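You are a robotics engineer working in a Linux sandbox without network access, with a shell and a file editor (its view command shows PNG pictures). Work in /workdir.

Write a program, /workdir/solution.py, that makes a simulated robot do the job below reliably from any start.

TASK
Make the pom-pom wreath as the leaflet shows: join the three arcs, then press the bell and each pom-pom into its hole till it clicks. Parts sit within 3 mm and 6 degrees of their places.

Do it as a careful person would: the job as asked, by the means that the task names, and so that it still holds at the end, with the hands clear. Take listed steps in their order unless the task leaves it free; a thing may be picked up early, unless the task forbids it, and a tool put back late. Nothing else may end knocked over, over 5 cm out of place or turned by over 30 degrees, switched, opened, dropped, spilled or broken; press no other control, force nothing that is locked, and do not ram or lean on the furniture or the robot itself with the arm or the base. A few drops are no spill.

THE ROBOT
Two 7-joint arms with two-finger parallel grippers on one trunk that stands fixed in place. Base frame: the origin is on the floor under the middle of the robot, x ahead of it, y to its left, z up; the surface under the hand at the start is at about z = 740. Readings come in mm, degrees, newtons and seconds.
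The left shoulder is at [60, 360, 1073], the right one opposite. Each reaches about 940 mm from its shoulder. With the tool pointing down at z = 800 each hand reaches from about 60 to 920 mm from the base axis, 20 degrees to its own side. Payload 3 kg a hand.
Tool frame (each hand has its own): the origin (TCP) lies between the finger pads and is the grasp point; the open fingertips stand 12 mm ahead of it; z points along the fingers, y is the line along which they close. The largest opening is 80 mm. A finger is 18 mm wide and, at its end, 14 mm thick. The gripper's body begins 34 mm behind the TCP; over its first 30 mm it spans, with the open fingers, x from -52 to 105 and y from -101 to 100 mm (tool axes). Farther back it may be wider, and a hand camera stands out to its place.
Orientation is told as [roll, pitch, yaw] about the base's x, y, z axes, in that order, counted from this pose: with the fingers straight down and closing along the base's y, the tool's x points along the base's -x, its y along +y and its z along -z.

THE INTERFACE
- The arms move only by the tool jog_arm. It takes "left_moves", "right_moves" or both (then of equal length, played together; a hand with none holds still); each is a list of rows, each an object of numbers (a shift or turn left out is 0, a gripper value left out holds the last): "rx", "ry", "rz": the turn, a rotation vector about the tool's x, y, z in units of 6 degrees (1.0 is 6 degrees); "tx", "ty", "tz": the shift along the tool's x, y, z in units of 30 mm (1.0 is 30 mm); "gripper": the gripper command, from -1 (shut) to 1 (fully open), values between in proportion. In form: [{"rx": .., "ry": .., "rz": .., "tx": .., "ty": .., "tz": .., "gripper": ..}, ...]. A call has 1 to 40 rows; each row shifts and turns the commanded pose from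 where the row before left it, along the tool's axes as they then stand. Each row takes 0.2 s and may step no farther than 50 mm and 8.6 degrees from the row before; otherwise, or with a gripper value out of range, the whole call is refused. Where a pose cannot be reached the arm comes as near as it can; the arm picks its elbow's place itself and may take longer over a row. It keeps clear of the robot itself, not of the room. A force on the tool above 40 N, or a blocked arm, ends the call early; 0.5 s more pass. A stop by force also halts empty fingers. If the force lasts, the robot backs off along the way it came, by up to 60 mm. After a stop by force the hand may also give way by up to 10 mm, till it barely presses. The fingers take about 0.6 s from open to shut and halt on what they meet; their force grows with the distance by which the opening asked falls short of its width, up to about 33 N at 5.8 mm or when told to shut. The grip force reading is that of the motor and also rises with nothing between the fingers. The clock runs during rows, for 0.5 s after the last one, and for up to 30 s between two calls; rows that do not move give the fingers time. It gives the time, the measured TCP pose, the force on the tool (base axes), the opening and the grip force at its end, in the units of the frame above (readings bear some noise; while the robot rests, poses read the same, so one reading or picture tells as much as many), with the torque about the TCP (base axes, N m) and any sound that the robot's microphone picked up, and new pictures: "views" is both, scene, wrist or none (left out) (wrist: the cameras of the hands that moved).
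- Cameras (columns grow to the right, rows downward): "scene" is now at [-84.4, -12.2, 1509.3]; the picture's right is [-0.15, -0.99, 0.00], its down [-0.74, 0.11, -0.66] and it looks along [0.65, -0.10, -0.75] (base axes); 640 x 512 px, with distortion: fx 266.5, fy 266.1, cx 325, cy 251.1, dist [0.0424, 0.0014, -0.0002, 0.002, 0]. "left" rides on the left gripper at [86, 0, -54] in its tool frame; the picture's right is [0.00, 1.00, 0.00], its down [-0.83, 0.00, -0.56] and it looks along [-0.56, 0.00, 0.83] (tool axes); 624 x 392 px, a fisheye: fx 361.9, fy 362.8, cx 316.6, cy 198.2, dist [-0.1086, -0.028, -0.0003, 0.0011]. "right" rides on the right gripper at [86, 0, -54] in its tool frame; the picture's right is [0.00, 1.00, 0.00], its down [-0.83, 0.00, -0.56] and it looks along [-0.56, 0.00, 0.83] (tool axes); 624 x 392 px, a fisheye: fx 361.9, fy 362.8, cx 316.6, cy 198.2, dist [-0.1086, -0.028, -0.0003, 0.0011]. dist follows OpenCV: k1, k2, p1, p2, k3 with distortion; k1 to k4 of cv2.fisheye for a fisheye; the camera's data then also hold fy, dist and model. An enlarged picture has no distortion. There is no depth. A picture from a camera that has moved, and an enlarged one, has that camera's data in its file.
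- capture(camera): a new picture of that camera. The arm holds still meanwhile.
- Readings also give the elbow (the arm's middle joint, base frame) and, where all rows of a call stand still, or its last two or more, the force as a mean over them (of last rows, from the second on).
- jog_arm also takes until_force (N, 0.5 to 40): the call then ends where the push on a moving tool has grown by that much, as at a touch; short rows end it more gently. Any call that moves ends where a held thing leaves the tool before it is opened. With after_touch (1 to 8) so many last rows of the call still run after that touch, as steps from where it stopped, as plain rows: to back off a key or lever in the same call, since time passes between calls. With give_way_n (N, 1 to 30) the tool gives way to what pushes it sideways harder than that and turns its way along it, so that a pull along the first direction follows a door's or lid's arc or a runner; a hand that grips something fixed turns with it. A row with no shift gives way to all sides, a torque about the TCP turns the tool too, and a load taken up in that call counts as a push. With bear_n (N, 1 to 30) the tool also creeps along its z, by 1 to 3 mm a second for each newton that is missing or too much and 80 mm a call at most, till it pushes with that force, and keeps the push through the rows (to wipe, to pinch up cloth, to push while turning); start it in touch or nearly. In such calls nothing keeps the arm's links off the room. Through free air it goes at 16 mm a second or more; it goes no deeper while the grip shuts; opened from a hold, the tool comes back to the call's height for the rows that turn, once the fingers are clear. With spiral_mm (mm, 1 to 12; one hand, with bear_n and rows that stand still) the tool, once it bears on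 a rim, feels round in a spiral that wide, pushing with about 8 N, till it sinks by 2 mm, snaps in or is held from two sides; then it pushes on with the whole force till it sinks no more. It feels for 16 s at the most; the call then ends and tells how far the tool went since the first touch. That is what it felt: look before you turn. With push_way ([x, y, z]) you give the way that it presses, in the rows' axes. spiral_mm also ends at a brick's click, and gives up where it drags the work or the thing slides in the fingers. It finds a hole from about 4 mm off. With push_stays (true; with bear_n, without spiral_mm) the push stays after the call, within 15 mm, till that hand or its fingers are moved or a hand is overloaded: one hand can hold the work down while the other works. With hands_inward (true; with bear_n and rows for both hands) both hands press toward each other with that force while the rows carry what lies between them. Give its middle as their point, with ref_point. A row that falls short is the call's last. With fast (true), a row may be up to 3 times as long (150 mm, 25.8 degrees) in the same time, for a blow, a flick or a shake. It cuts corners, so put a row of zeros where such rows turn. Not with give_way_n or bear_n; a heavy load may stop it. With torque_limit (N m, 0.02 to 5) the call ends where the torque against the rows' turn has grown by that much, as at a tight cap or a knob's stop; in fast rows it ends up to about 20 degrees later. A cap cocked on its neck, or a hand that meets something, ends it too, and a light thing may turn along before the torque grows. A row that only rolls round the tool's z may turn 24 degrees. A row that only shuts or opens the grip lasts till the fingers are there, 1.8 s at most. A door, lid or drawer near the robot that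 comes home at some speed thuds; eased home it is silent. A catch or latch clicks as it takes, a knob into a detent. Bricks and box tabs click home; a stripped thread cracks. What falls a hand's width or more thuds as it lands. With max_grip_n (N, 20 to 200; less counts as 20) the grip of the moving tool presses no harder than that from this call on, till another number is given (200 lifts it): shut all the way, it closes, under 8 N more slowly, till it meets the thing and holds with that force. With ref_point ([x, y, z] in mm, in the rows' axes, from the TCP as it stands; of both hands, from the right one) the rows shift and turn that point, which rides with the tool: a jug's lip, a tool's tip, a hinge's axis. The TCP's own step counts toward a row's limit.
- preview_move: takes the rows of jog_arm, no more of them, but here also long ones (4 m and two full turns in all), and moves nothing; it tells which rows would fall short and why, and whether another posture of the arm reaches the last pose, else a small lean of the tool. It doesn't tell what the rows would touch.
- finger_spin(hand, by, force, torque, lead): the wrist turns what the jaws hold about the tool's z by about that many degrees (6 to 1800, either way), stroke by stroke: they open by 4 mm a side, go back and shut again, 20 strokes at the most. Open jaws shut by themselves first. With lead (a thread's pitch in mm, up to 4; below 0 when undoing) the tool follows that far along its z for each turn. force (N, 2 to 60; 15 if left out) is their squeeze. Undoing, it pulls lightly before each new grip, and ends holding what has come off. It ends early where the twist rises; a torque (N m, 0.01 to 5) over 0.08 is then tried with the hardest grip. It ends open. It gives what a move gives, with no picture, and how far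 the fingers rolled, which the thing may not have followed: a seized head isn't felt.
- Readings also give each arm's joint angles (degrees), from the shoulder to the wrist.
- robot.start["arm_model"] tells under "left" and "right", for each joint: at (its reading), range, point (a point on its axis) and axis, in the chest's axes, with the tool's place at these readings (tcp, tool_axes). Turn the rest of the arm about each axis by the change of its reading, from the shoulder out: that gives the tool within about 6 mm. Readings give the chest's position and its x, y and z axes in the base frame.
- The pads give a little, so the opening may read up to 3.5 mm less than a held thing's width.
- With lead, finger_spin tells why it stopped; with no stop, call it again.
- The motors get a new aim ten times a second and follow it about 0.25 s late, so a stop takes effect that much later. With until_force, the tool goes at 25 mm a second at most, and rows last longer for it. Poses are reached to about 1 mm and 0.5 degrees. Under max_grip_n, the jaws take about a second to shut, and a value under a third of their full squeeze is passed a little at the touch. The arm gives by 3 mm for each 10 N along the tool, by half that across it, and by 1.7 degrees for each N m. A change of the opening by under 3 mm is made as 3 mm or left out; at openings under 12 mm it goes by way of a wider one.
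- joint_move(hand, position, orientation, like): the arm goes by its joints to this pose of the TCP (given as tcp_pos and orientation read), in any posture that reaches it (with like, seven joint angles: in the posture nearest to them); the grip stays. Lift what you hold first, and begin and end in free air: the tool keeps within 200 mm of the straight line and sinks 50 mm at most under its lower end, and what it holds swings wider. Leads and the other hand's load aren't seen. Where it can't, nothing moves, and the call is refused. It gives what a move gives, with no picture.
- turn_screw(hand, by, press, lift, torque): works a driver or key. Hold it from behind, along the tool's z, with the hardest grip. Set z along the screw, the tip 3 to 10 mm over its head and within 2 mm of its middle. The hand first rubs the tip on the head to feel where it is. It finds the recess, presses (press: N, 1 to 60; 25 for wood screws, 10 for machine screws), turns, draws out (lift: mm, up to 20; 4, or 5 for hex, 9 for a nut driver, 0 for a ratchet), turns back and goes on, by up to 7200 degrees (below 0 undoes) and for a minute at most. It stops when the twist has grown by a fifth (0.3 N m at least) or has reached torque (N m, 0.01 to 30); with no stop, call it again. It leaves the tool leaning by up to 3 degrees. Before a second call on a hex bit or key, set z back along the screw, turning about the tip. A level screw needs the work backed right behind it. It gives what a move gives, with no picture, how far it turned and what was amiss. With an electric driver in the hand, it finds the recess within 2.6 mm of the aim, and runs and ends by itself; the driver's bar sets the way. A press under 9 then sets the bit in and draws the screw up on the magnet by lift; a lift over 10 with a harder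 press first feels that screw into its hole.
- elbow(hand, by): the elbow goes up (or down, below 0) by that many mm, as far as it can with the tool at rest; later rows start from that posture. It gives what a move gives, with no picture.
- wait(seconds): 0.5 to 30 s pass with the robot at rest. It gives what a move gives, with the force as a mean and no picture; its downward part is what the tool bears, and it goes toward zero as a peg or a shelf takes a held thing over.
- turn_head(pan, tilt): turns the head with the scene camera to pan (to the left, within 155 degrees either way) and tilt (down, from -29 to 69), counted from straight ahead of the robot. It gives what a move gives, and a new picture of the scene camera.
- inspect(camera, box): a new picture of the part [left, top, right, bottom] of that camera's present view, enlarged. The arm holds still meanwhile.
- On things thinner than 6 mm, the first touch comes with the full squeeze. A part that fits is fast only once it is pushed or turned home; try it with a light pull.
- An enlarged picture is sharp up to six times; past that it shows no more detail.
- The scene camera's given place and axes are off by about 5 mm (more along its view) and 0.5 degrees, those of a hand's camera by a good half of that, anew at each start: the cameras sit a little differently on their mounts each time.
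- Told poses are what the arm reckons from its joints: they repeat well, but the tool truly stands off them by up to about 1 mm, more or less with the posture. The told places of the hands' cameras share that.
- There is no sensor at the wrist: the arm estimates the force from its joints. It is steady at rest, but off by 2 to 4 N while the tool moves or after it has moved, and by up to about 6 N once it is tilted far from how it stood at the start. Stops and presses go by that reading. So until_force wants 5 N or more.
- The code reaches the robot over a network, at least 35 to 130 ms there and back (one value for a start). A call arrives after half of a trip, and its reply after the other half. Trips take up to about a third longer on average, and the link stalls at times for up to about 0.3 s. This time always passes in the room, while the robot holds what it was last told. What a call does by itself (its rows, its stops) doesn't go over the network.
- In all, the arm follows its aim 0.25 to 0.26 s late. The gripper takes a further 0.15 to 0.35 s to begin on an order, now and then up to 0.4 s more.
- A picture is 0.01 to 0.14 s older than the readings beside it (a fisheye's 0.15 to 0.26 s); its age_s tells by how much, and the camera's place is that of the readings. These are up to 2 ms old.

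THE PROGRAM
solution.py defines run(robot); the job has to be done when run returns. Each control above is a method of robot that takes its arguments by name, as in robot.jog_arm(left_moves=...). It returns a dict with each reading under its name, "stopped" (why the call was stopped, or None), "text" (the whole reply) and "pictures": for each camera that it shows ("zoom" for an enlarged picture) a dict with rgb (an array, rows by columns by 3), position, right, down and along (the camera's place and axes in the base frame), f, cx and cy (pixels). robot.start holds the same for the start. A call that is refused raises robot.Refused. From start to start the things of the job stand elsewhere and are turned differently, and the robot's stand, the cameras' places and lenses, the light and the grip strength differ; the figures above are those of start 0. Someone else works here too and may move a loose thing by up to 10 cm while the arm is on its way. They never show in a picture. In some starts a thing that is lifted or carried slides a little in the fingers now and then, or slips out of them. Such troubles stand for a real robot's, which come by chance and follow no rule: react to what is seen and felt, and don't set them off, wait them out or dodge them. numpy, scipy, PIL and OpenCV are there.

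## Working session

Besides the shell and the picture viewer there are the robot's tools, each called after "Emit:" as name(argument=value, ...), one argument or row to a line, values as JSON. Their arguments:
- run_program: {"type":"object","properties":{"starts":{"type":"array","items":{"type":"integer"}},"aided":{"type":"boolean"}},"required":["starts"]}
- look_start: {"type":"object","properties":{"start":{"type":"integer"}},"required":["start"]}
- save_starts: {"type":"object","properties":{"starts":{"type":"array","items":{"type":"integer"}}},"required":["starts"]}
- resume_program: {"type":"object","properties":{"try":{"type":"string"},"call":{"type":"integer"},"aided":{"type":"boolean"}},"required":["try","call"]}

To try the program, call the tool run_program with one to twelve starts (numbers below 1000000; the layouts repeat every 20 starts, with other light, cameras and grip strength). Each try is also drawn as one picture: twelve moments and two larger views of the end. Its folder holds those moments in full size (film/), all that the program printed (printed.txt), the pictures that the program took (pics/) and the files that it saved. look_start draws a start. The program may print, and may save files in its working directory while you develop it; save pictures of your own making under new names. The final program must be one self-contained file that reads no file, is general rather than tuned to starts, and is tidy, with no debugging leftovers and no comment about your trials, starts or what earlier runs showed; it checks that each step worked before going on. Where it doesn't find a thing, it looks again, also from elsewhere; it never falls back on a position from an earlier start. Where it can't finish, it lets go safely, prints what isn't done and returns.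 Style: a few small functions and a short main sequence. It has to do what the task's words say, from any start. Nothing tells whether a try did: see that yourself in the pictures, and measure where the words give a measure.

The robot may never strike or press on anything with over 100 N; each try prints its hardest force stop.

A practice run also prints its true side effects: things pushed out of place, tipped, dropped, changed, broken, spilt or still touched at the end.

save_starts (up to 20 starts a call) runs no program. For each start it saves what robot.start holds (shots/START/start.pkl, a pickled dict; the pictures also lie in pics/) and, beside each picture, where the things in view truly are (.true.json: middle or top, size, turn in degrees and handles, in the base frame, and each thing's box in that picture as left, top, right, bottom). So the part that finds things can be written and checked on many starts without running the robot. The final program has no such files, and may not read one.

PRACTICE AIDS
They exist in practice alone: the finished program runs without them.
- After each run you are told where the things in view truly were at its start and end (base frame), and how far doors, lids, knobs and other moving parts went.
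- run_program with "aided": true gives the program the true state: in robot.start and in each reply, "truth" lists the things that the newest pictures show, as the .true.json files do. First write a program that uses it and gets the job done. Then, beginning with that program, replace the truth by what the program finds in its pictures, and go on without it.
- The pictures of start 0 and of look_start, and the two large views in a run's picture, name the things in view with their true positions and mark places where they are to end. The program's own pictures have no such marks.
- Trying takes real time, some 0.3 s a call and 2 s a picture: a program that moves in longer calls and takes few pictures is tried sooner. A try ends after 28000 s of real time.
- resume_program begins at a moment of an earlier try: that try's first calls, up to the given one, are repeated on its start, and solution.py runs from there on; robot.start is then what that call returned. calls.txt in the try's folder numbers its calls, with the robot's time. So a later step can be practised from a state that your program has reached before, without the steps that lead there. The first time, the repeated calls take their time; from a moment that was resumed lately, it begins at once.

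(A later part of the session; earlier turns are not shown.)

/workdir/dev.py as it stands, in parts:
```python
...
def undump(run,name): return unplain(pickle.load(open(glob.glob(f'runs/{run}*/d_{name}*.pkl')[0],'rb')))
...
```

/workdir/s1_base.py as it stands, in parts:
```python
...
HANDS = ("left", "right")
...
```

Emit:
run_program(
  starts=[44,45,46,49,50,51],
  aided=true,
)

```text
start 44: the program ran to its end; ended at 1272 s after 616 calls; force stops 1, the hardest at 60 N; side effects: none; picture: runs/029_start44/film.png
truly, at the start (base frame, mm): hanger arc middle [656.0, -89.0, 746.0], turned -55.0 degrees; wreath arc middle [510.0, -7.0, 746.0], turned 22.0 degrees; wreath arc middle [669.0, -281.0, 746.0], turned 176.0 degrees; big white pom-pom middle [450.0, -35.0, 772.0], turned 115.0 degrees; wreath bell middle [594.0, -314.0, 758.0], turned -40.0 degrees; big white pom-pom middle [538.0, -44.0, 760.0], turned 17.0 degrees; big green pom-pom middle [489.0, -533.0, 760.0], turned 153.0 degrees; big white pom-pom middle [724.0, -508.0, 760.0], turned 77.0 degrees; big red pom-pom middle [573.0, 289.0, 757.0], turned 74.0 degrees; big white pom-pom middle [588.0, 24.0, 772.0], turned -79.0 degrees; big green pom-pom middle [599.0, 316.0, 760.0], turned 69.0 degrees; big white pom-pom middle [655.0, -531.0, 760.0], turned 8.0 degrees; big red pom-pom middle [766.0, -411.0, 760.0], turned -96.0 degrees; big white pom-pom middle [463.0, -396.0, 760.0], turned 179.0 degrees; big green pom-pom middle [673.0, -160.0, 772.0], turned -149.0 degrees; pom-pom block middle [573.0, 186.0, 751.0], turned -106.0 degrees
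truly, at the end (base frame, mm): hanger arc middle [345.0, -3.0, 746.0], turned 60.0 degrees; wreath arc middle [414.0, -112.0, 746.0], turned -180.0 degrees; wreath arc middle [474.0, -8.0, 746.0], turned -60.0 degrees; big white pom-pom middle [328.0, -19.0, 768.0], turned -121.0 degrees; wreath bell middle [351.0, 20.0, 766.0], turned -119.0 degrees; big white pom-pom middle [499.0, -65.0, 768.0], turned -90.0 degrees; big green pom-pom middle [437.0, 43.0, 768.0], turned -15.0 degrees; big white pom-pom middle [476.0, 20.0, 768.0], turned -44.0 degrees; big red pom-pom middle [391.0, -127.0, 768.0], turned -179.0 degrees; big white pom-pom middle [352.0, -105.0, 768.0], turned 140.0 degrees; big green pom-pom middle [329.0, -65.0, 768.0], turned 86.0 degrees; big white pom-pom middle [391.0, 43.0, 768.0], turned 166.0 degrees; big red pom-pom middle [499.0, -20.0, 769.0], turned -61.0 degrees; big white pom-pom middle [437.0, -128.0, 768.0], turned -165.0 degrees; big green pom-pom middle [476.0, -105.0, 768.0], turned -128.0 degrees; tall fir tree middle [490.0, 520.0, 798.0], turned -90.0 degrees
Setback: the arm was stopped: stopped in row 8 (right hand): the force on the tool changed by as much as was asked; the commanded pose now lies on the row's line, as far along as the tool got.
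Setback: the white pom-pom is not where it was seen.
Setback: the white pom-pom is not where it was seen.
Setback: the arm was stopped: stopped in row 13 (left hand): the force on the tool passed its limit at 60 N (the readings are from after the stop); the commanded pose is now the measured one.
Setback: the peg of a white pom-pom cannot be reached.
Setback: there is no room over the hole.
The wreath is made.
time 1272.3 misses 8

start 45: the program ran to its end; ended at 1492 s after 733 calls; force stops 0; side effects: none; picture: runs/029_start45/film.png
truly, at the start (base frame, mm): hanger arc middle [666.0, -111.0, 746.0], turned -74.0 degrees; wreath arc middle [553.0, 12.0, 746.0], turned 3.0 degrees; wreath arc middle [571.0, -285.0, 746.0], turned -173.0 degrees; big white pom-pom middle [761.0, 78.0, 757.0], turned 123.0 degrees; wreath bell middle [703.0, -426.0, 760.0], turned -22.0 degrees; big white pom-pom middle [551.0, -76.0, 757.0], turned 44.0 degrees; big green pom-pom middle [740.0, -480.0, 760.0], turned -11.0 degrees; big white pom-pom middle [446.0, -365.0, 760.0], turned -142.0 degrees; big red pom-pom middle [541.0, 261.0, 760.0], turned 157.0 degrees; big white pom-pom middle [666.0, 257.0, 760.0], turned 28.0 degrees; big green pom-pom middle [469.0, 66.0, 760.0], turned -168.0 degrees; big white pom-pom middle [632.0, -569.0, 757.0], turned 37.0 degrees; big red pom-pom middle [544.0, -551.0, 760.0], turned -144.0 degrees; big white pom-pom middle [744.0, -323.0, 760.0], turned -42.0 degrees; big green pom-pom middle [750.0, 31.0, 760.0], turned -141.0 degrees; pom-pom block middle [579.0, 156.0, 751.0], turned -89.0 degrees
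truly, at the end (base frame, mm): hanger arc middle [347.0, -64.0, 746.0], turned 59.0 degrees; wreath arc middle [475.0, -70.0, 746.0], turned -61.0 degrees; wreath arc middle [414.0, -173.0, 746.0], turned 179.0 degrees; big white pom-pom middle [392.0, -18.0, 768.0], turned 180.0 degrees; wreath bell middle [353.0, -41.0, 765.0], turned -151.0 degrees; big white pom-pom middle [436.0, -189.0, 768.0], turned -119.0 degrees; big green pom-pom middle [476.0, -166.0, 768.0], turned -120.0 degrees; big white pom-pom middle [330.0, -80.0, 768.0], turned -105.0 degrees; big red pom-pom middle [391.0, -188.0, 768.0], turned 1.0 degrees; big white pom-pom middle [499.0, -128.0, 768.0], turned -90.0 degrees; big green pom-pom middle [329.0, -126.0, 768.0], turned -75.0 degrees; big white pom-pom middle [478.0, -43.0, 768.0], turned 120.0 degrees; big red pom-pom middle [500.0, -82.0, 768.0], turned -84.0 degrees; big white pom-pom middle [352.0, -165.0, 768.0], turned -55.0 degrees; big green pom-pom middle [438.0, -19.0, 768.0], turned -166.0 degrees; tall fir tree middle [490.0, 520.0, 798.0], turned -90.0 degrees
Setback: the peg does not show.
Setback: the red pom-pom is not where it was seen.
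Setback: the right hand fell short.
Setback: the right hand fell short.
Setback: the arm was stopped: stopped in row 3 (right hand): the held thing left the tool; the commanded pose is now the measured one.
Setback: the peg does not show.
Setback: the white pom-pom is not where it was seen.
The wreath is made.
time 1492.3 misses 1

start 46: the program ran to its end; ended at 871 s after 490 calls; force stops 0; side effects: none; picture: runs/029_start46/film.png
truly, at the start (base frame, mm): hanger arc middle [637.0, -77.0, 746.0], turned -164.0 degrees; wreath arc middle [622.0, 76.0, 746.0], turned 0.0 degrees; wreath arc middle [584.0, -226.0, 746.0], turned -178.0 degrees; big white pom-pom middle [442.0, 277.0, 760.0], turned 136.0 degrees; wreath bell middle [663.0, -292.0, 754.0], turned 44.0 degrees; big white pom-pom middle [746.0, 115.0, 760.0], turned -77.0 degrees; big green pom-pom middle [460.0, -241.0, 760.0], turned -134.0 degrees; big white pom-pom middle [467.0, -361.0, 760.0], turned 176.0 degrees; big red pom-pom middle [523.0, 318.0, 760.0], turned -171.0 degrees; big white pom-pom middle [759.0, 240.0, 760.0], turned 144.0 degrees; big green pom-pom middle [680.0, 53.0, 772.0], turned 109.0 degrees; big white pom-pom middle [657.0, -484.0, 760.0], turned -173.0 degrees; big red pom-pom middle [738.0, -271.0, 760.0], turned 107.0 degrees; big white pom-pom middle [734.0, -459.0, 760.0], turned 156.0 degrees; big green pom-pom middle [469.0, -101.0, 760.0], turned 27.0 degrees; pom-pom block middle [595.0, 210.0, 751.0], turned -90.0 degrees
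truly, at the end (base frame, mm): hanger arc middle [475.0, 2.0, 746.0], turned -58.0 degrees; wreath arc middle [347.0, -6.0, 746.0], turned 61.0 degrees; wreath arc middle [409.0, -109.0, 746.0], turned -179.0 degrees; big white pom-pom middle [468.0, 24.0, 768.0], turned 136.0 degrees; wreath bell middle [492.0, -14.0, 765.0], turned -29.0 degrees; big white pom-pom middle [433.0, -124.0, 768.0], turned 9.0 degrees; big green pom-pom middle [428.0, 46.0, 768.0], turned -15.0 degrees; big white pom-pom middle [322.0, -18.0, 768.0], turned -105.0 degrees; big red pom-pom middle [344.0, 21.0, 768.0], turned 43.0 degrees; big white pom-pom middle [383.0, 45.0, 768.0], turned 15.0 degrees; big green pom-pom middle [323.0, -64.0, 768.0], turned 91.0 degrees; big white pom-pom middle [494.0, -60.0, 768.0], turned -93.0 degrees; big red pom-pom middle [387.0, -125.0, 768.0], turned -5.0 degrees; big white pom-pom middle [347.0, -103.0, 768.0], turned -45.0 degrees; big green pom-pom middle [471.0, -100.0, 769.0], turned -150.0 degrees; tall fir tree middle [490.0, 570.0, 798.0], turned -90.0 degrees
The wreath is made.
time 871.4 misses 13

start 49: the program ran to its end; ended at 968 s after 509 calls; force stops 0; side effects: none; picture: runs/029_start49/film.png
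truly, at the start (base frame, mm): hanger arc middle [631.0, -33.0, 746.0], turned -2.0 degrees; wreath arc middle [490.0, 115.0, 746.0], turned 7.0 degrees; wreath arc middle [548.0, -180.0, 746.0], turned -176.0 degrees; big white pom-pom middle [488.0, 171.0, 759.0], turned -152.0 degrees; wreath bell middle [653.0, -224.0, 754.0], turned -64.0 degrees; big white pom-pom middle [421.0, 159.0, 760.0], turned 176.0 degrees; big green pom-pom middle [550.0, -237.0, 757.0], turned 111.0 degrees; big white pom-pom middle [480.0, -432.0, 760.0], turned 21.0 degrees; big red pom-pom middle [579.0, -61.0, 772.0], turned 54.0 degrees; big white pom-pom middle [614.0, 166.0, 762.0], turned -75.0 degrees; big green pom-pom middle [697.0, 76.0, 758.0], turned 19.0 degrees; big white pom-pom middle [596.0, -451.0, 760.0], turned -93.0 degrees; big red pom-pom middle [439.0, -353.0, 760.0], turned 42.0 degrees; big white pom-pom middle [727.0, -313.0, 760.0], turned 99.0 degrees; big green pom-pom middle [688.0, 108.0, 760.0], turned -37.0 degrees; turned post middle [583.0, -527.0, 825.0], turned -90.0 degrees
truly, at the end (base frame, mm): hanger arc middle [483.0, -65.0, 746.0], turned -120.0 degrees; wreath arc middle [414.0, 44.0, 746.0], turned 0.0 degrees; wreath arc middle [354.0, -60.0, 746.0], turned 120.0 degrees; big white pom-pom middle [391.0, 60.0, 768.0], turned -29.0 degrees; wreath bell middle [477.0, -88.0, 765.0], turned 60.0 degrees; big white pom-pom middle [476.0, 37.0, 768.0], turned 147.0 degrees; big green pom-pom middle [499.0, -3.0, 768.0], turned -49.0 degrees; big white pom-pom middle [329.0, -3.0, 768.0], turned -120.0 degrees; big red pom-pom middle [329.0, -48.0, 768.0], turned -61.0 degrees; big white pom-pom middle [352.0, -88.0, 768.0], turned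 122.0 degrees; big green pom-pom middle [352.0, 37.0, 768.0], turned -128.0 degrees; big white pom-pom middle [438.0, -111.0, 768.0], turned 23.0 degrees; big red pom-pom middle [437.0, 60.0, 768.0], turned -29.0 degrees; big white pom-pom middle [499.0, -49.0, 768.0], turned -105.0 degrees; big green pom-pom middle [392.0, -111.0, 768.0], turned -22.0 degrees; turned post middle [583.0, -527.0, 825.0], turned -90.0 degrees
The wreath is made.
time 968.3 misses 0

start 50: the program ran to its end; ended at 1034 s after 551 calls; force stops 0; side effects: none; picture: runs/029_start50/film.png
truly, at the start (base frame, mm): hanger arc middle [786.0, -3.0, 746.0], turned -82.0 degrees; wreath arc middle [608.0, 87.0, 746.0], turned -7.0 degrees; wreath arc middle [684.0, -177.0, 746.0], turned -178.0 degrees; big white pom-pom middle [821.0, 51.0, 760.0], turned 160.0 degrees; wreath bell middle [649.0, -402.0, 758.0], turned -166.0 degrees; big white pom-pom middle [647.0, 355.0, 760.0], turned -152.0 degrees; big green pom-pom middle [848.0, -300.0, 760.0], turned 105.0 degrees; big white pom-pom middle [747.0, -405.0, 760.0], turned -177.0 degrees; big red pom-pom middle [853.0, 165.0, 760.0], turned 90.0 degrees; big white pom-pom middle [493.0, 165.0, 760.0], turned 42.0 degrees; big green pom-pom middle [632.0, 113.0, 772.0], turned 113.0 degrees; big white pom-pom middle [693.0, -209.0, 772.0], turned 156.0 degrees; big red pom-pom middle [824.0, -242.0, 760.0], turned -171.0 degrees; big white pom-pom middle [542.0, -235.0, 760.0], turned 95.0 degrees; big green pom-pom middle [683.0, -141.0, 757.0], turned 61.0 degrees; turned post middle [683.0, -527.0, 825.0], turned -90.0 degrees
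truly, at the end (base frame, mm): hanger arc middle [546.0, -77.0, 746.0], turned -119.0 degrees; wreath arc middle [477.0, 32.0, 746.0], turned 0.0 degrees; wreath arc middle [418.0, -73.0, 746.0], turned 120.0 degrees; big white pom-pom middle [454.0, 47.0, 768.0], turned 29.0 degrees; wreath bell middle [540.0, -100.0, 765.0], turned -134.0 degrees; big white pom-pom middle [392.0, -15.0, 768.0], turned 88.0 degrees; big green pom-pom middle [455.0, -123.0, 768.0], turned -22.0 degrees; big white pom-pom middle [500.0, -123.0, 768.0], turned -165.0 degrees; big red pom-pom middle [500.0, 47.0, 768.0], turned 155.0 degrees; big white pom-pom middle [416.0, -101.0, 768.0], turned -30.0 degrees; big green pom-pom middle [562.0, -15.0, 768.0], turned 91.0 degrees; big white pom-pom middle [562.0, -60.0, 768.0], turned -119.0 degrees; big red pom-pom middle [393.0, -61.0, 768.0], turned 106.0 degrees; big white pom-pom middle [539.0, 24.0, 768.0], turned -44.0 degrees; big green pom-pom middle [415.0, 24.0, 768.0], turned -60.0 degrees; little fir figure middle [625.0, -527.0, 788.0], turned -90.0 degrees
Setback: the peg does not show.
The wreath is made.
time 1034.3 misses 14

start 51: the program ran to its end; ended at 919 s after 515 calls; force stops 0; side effects: none; picture: runs/029_start51/film.png
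truly, at the start (base frame, mm): hanger arc middle [681.0, -71.0, 746.0], turned 177.0 degrees; wreath arc middle [701.0, 71.0, 746.0], turned 2.0 degrees; wreath arc middle [691.0, -227.0, 746.0], turned 179.0 degrees; big white pom-pom middle [751.0, 342.0, 760.0], turned 87.0 degrees; wreath bell middle [818.0, -381.0, 758.0], turned -135.0 degrees; big white pom-pom middle [851.0, 215.0, 760.0], turned -9.0 degrees; big green pom-pom middle [816.0, -247.0, 765.0], turned -13.0 degrees; big white pom-pom middle [564.0, -382.0, 760.0], turned -17.0 degrees; big red pom-pom middle [765.0, 136.0, 760.0], turned 38.0 degrees; big white pom-pom middle [615.0, 101.0, 759.0], turned -102.0 degrees; big green pom-pom middle [563.0, 113.0, 757.0], turned -161.0 degrees; big white pom-pom middle [680.0, -471.0, 760.0], turned -121.0 degrees; big red pom-pom middle [604.0, -492.0, 760.0], turned -155.0 degrees; big white pom-pom middle [620.0, -284.0, 759.0], turned -135.0 degrees; big green pom-pom middle [722.0, 6.0, 757.0], turned -144.0 degrees; pom-pom block middle [729.0, 215.0, 751.0], turned -90.0 degrees
truly, at the end (base frame, mm): hanger arc middle [543.0, -5.0, 746.0], turned -59.0 degrees; wreath arc middle [414.0, -12.0, 746.0], turned 61.0 degrees; wreath arc middle [476.0, -115.0, 746.0], turned -180.0 degrees; big white pom-pom middle [537.0, 17.0, 768.0], turned -61.0 degrees; wreath bell middle [560.0, -21.0, 766.0], turned -130.0 degrees; big white pom-pom middle [499.0, -130.0, 768.0], turned 29.0 degrees; big green pom-pom middle [538.0, -107.0, 768.0], turned 97.0 degrees; big white pom-pom middle [414.0, -108.0, 768.0], turned -40.0 degrees; big red pom-pom middle [453.0, -131.0, 768.0], turned 180.0 degrees; big white pom-pom middle [451.0, 39.0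, 768.0], turned 163.0 degrees; big green pom-pom middle [390.0, -69.0, 768.0], turned -30.0 degrees; big white pom-pom middle [560.0, -67.0, 768.0], turned -118.0 degrees; big red pom-pom middle [412.0, 16.0, 768.0], turned -150.0 degrees; big white pom-pom middle [390.0, -24.0, 768.0], turned -30.0 degrees; big green pom-pom middle [497.0, 40.0, 768.0], turned -148.0 degrees; mitten arm middle [485.0, 570.0, 784.0], turned -90.0 degrees
The wreath is made.
time 919.4 misses 3
```

```bash
cd /workdir; grep -vE 'jog press|  press|find_hole|unwind|truth' runs/029_start44/log.txt | grep -E "SETB" -B7 | cut -c1-230
```

```text
 190.2 c84 join_arc
 190.2 c84  aside bell [ 590.4 -310.9  756.9] el 2 True
 201.2 c88   observe bell True [ 589.5 -311.   757.3] moved [-0.9 -0.1  0.4] peg -42 el -1 turned 3 True 793
 208.3 c92   grasped right [ 589.1 -312.6  764.2] [-15.4   0.1 130. ] err [ 1.  -0.5  0.1] w 33.2 cost 1
 219.3 c98   fit look_at_ring 2 [0 1 2 3 4 5 6 7] moved [ 1.6 -1.   0.5] [0.  0.4 0.2]
 224.5 c100   fit look_at_arc 1 [0 1 2 3] moved [ 0.5 -0.2  0.1] [-0.   0.1 -0. ]
 228.0 c102    jog grasp right [ 636.4 -292.5  764.1]  F [0.9, -1.8, 2.2] w 62.4 ['touch']
 228.0 c102 SETBACK the arm was stopped: stopped in row 8 (right hand): the force on the tool changed by as much as was asked; the commanded pose now lies on the row's line, as far along as the tool got ['join_arc', 'join_arc', 'g
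--
 856.8 c440 fit_ball white 9
 867.5 c443   observe white True [ 723.5 -515.7  760.1] moved [ 0.4 -0.8  0.1] peg 79 el 4 turned 0 True 755
 874.0 c447   grasped right [ 729.8 -482.6  761.6] [  -0.1    0.1 -101.4] err [-0.2  0.2 -0.5] w 4.3 cost -9
 883.9 c450   taker sees [-0.6 -0.   0.4]
 898.2 c458   tip left [ 5.6 -0.3 32.7] off [ 0.6 -0.3  0.6]
 909.7 c467 fit_ball white 11
 914.6 c469   observe white False [593.2 564.5 760.1] moved [0. 0. 0.] peg 38 el -22 turned 0 False 0
 914.6 c469 SETBACK the white pom-pom is not where it was seen ['fit_ball']
 914.6 c469 stand_clear
 948.1 c485 survey [([414.0, -44.0], 150, 3, True)] w402,8?
 948.1 c485 fit_ball white 11
 948.1 c485  aside white [402.   8. 760.] el 0 False
 962.6 c487   observe white False [402.   8. 760.] moved [0. 0. 0.] peg 0 el 0 turned 90 False 0
 962.6 c487 SETBACK the white pom-pom is not where it was seen ['fit_ball', 'lay_ball_aside']
 962.6 c487 stand_clear
 995.7 c502 survey [([414.0, -44.0], 150, 3, True)] w770,690? w958,146?
 995.7 c502 fit_ball white 11
 995.7 c502  aside white [770. 690. 760.] el 0 False
1013.0 c504    jog lay_ball_aside left [ 753.6  711.2 1025.1]  F [-2.4, 1.0, 7.5] w 46.2 ['stopped in row 13 (left hand): the force on the tool passed its limit at 60 N (the readings are from after the stop); the commanded pose is
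1013.0 c504 SETBACK the arm was stopped: stopped in row 13 (left hand): the force on the tool passed its limit at 60 N (the readings are from after the stop); the commanded pose is now the measured one ['fit_ball', 'lay_ball_aside
--
1041.0 c518  aside white [972. 164. 760.] el 0 False
1041.0 c518  aside white [972. 164. 760.] el 0 False
1041.0 c518  aside white [972. 164. 760.] el 0 False
1041.0 c518  aside white [972. 164. 760.] el 0 False
1041.0 c518  aside white [972. 164. 760.] el 0 False
1041.0 c518  aside white [972. 164. 760.] el 0 False
1041.0 c518  aside white [972. 164. 760.] el 0 False
1041.0 c518 SETBACK the peg of a white pom-pom cannot be reached ['fit_ball']
--
1080.2 c531 fit_ball white 11
1080.2 c531  aside white [ 648.9 -533.   760. ] el 0 True
1102.9 c535   observe white True [ 647.8 -532.2  760.3] moved [-1.1  0.7  0.3] peg 9 el 1 turned 1 True 349
1109.8 c539   grasped right [ 648.3 -532.3  761.5] [ 0.1 11.7 50.1] err [ 0.3 -0.2  0.2] w 39.2 cost -6
1123.7 c545   observe white True [ 565.2 -290.5  760. ] moved [ 1.2 -0.5 -0.5] peg -71 el 4 turned 6 True 706
1129.9 c549   grasped right [ 576.7 -322.5  762.1] [ -0.2   0.  109.2] err [ 0.6 -0.3  0.1] w 4.3 cost -11
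1135.7 c552   taker sees [-0.8 -0.3  2.4]
1144.2 c557 SETBACK there is no room over the hole ['fit_ball']
```

View /workdir/runs/029_start44/tiles.png

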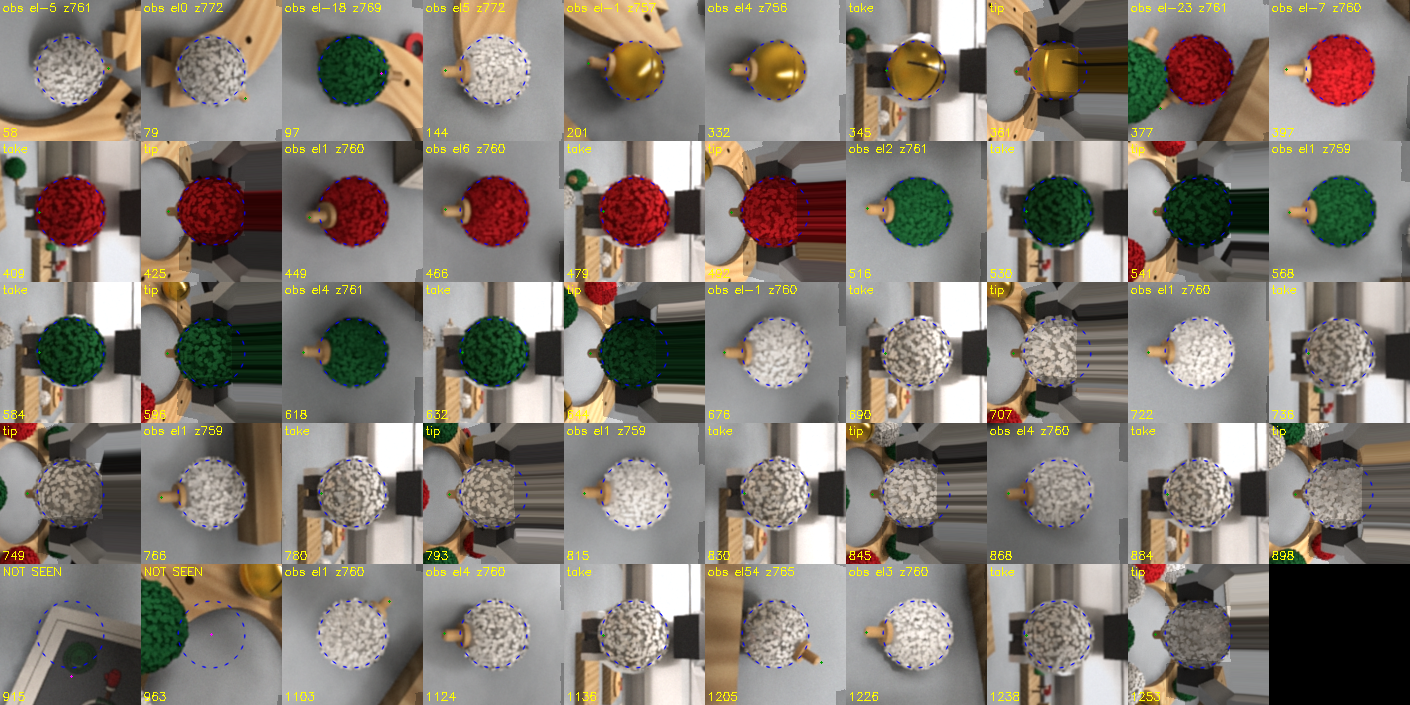

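```bash
cd /workdir && grep survey runs/029_start44/log.txt | cut -c1-330; grep -n "def survey" -A14 camlib.py; cat > t27.py <<'EOF'
from dev import *
def survey_at(run,name):
    sc,cams=undump(run,name); cams=dict(zip(HANDS,cams)); call=int(glob.glob(f'runs/{run}*/d_{name}*.pkl')[0].split('_c')[-1][:-4])
    return sc,cams,call
if __name__=='__main__':
    print(sorted(glob.glob('runs/029_start44/pics/*.json'))[:3],sorted(glob.glob('runs/029_start44/pics/*.json'))[-3:])
EOF
python3 t27.py; sed -n 480,486p runs/029_start44/calls.txt | cut -c1-200
```

```text
  28.9 c13 survey [([673.0, -212.0], 266, 1, False), ([590.0, -133.0], 34, 1, True), ([536.0, -71.0], 112, 1, False)] b590,-310 r566,289 r767,-405 g601,312 g493,-537 g673,-167 w532,-45 w472,-396? w586,15 w452,-42?
 263.7 c118 survey [([619.0, -224.0], 266, 1, False), ([410.0, -41.0], 152, 2, True)] b648,-186 r566,289 r766,-404 g602,312 g457,-308 g492,-536 w495,-237 w555,387 w472,-396 w561,-192 w593,564? w723,-514
 948.1 c485 survey [([414.0, -44.0], 150, 3, True)] w402,8?
 995.7 c502 survey [([414.0, -44.0], 150, 3, True)] w770,690? w958,146?
1041.0 c518 survey [([414.0, -44.0], 150, 3, True)] w972,164?
1080.2 c531 survey [([414.0, -44.0], 150, 3, True)] w648,-532 w404,10? w954,166?
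1185.7 c576 survey [([414.0, -44.0], 150, 3, True)] w592,266 w774,686?
31:def survey(run):
32-    d=glob.glob(f'runs/{run}*')[0]
33-    return [dict(load(f),cam=f.split('_')[-1][:-4]) for f in sorted(glob.glob(d+'/pics/*.png')) if ('_left' in f or '_right' in f) and '/000_' not in f]
34-def truth(s):
35-    seen={}
36-    for k in (s%20,):
37-        for c in ['scene','right','left']:
38-            for t in json.load(open(f'shots/{k}/pics/000_{c}.true.json'))['things']: seen[(t['name'],tuple(t['centre']))]=t
39-    return list(seen.values())
['runs/029_start44/pics/000_left.json', 'runs/029_start44/pics/000_right.json', 'runs/029_start44/pics/000_scene.json'] ['runs/029_start44/pics/652_right.json', 'runs/029_start44/pics/660_right.json', 'runs/029_start44/pics/662_right.json']
480 936.1 s jog_arm
481 939.4 s jog_arm
482 940.4 s jog_arm
483 943.4 s jog_arm
484 944.4 s jog_arm
485 948.1 s jog_arm
486 961.6 s jog_arm
```

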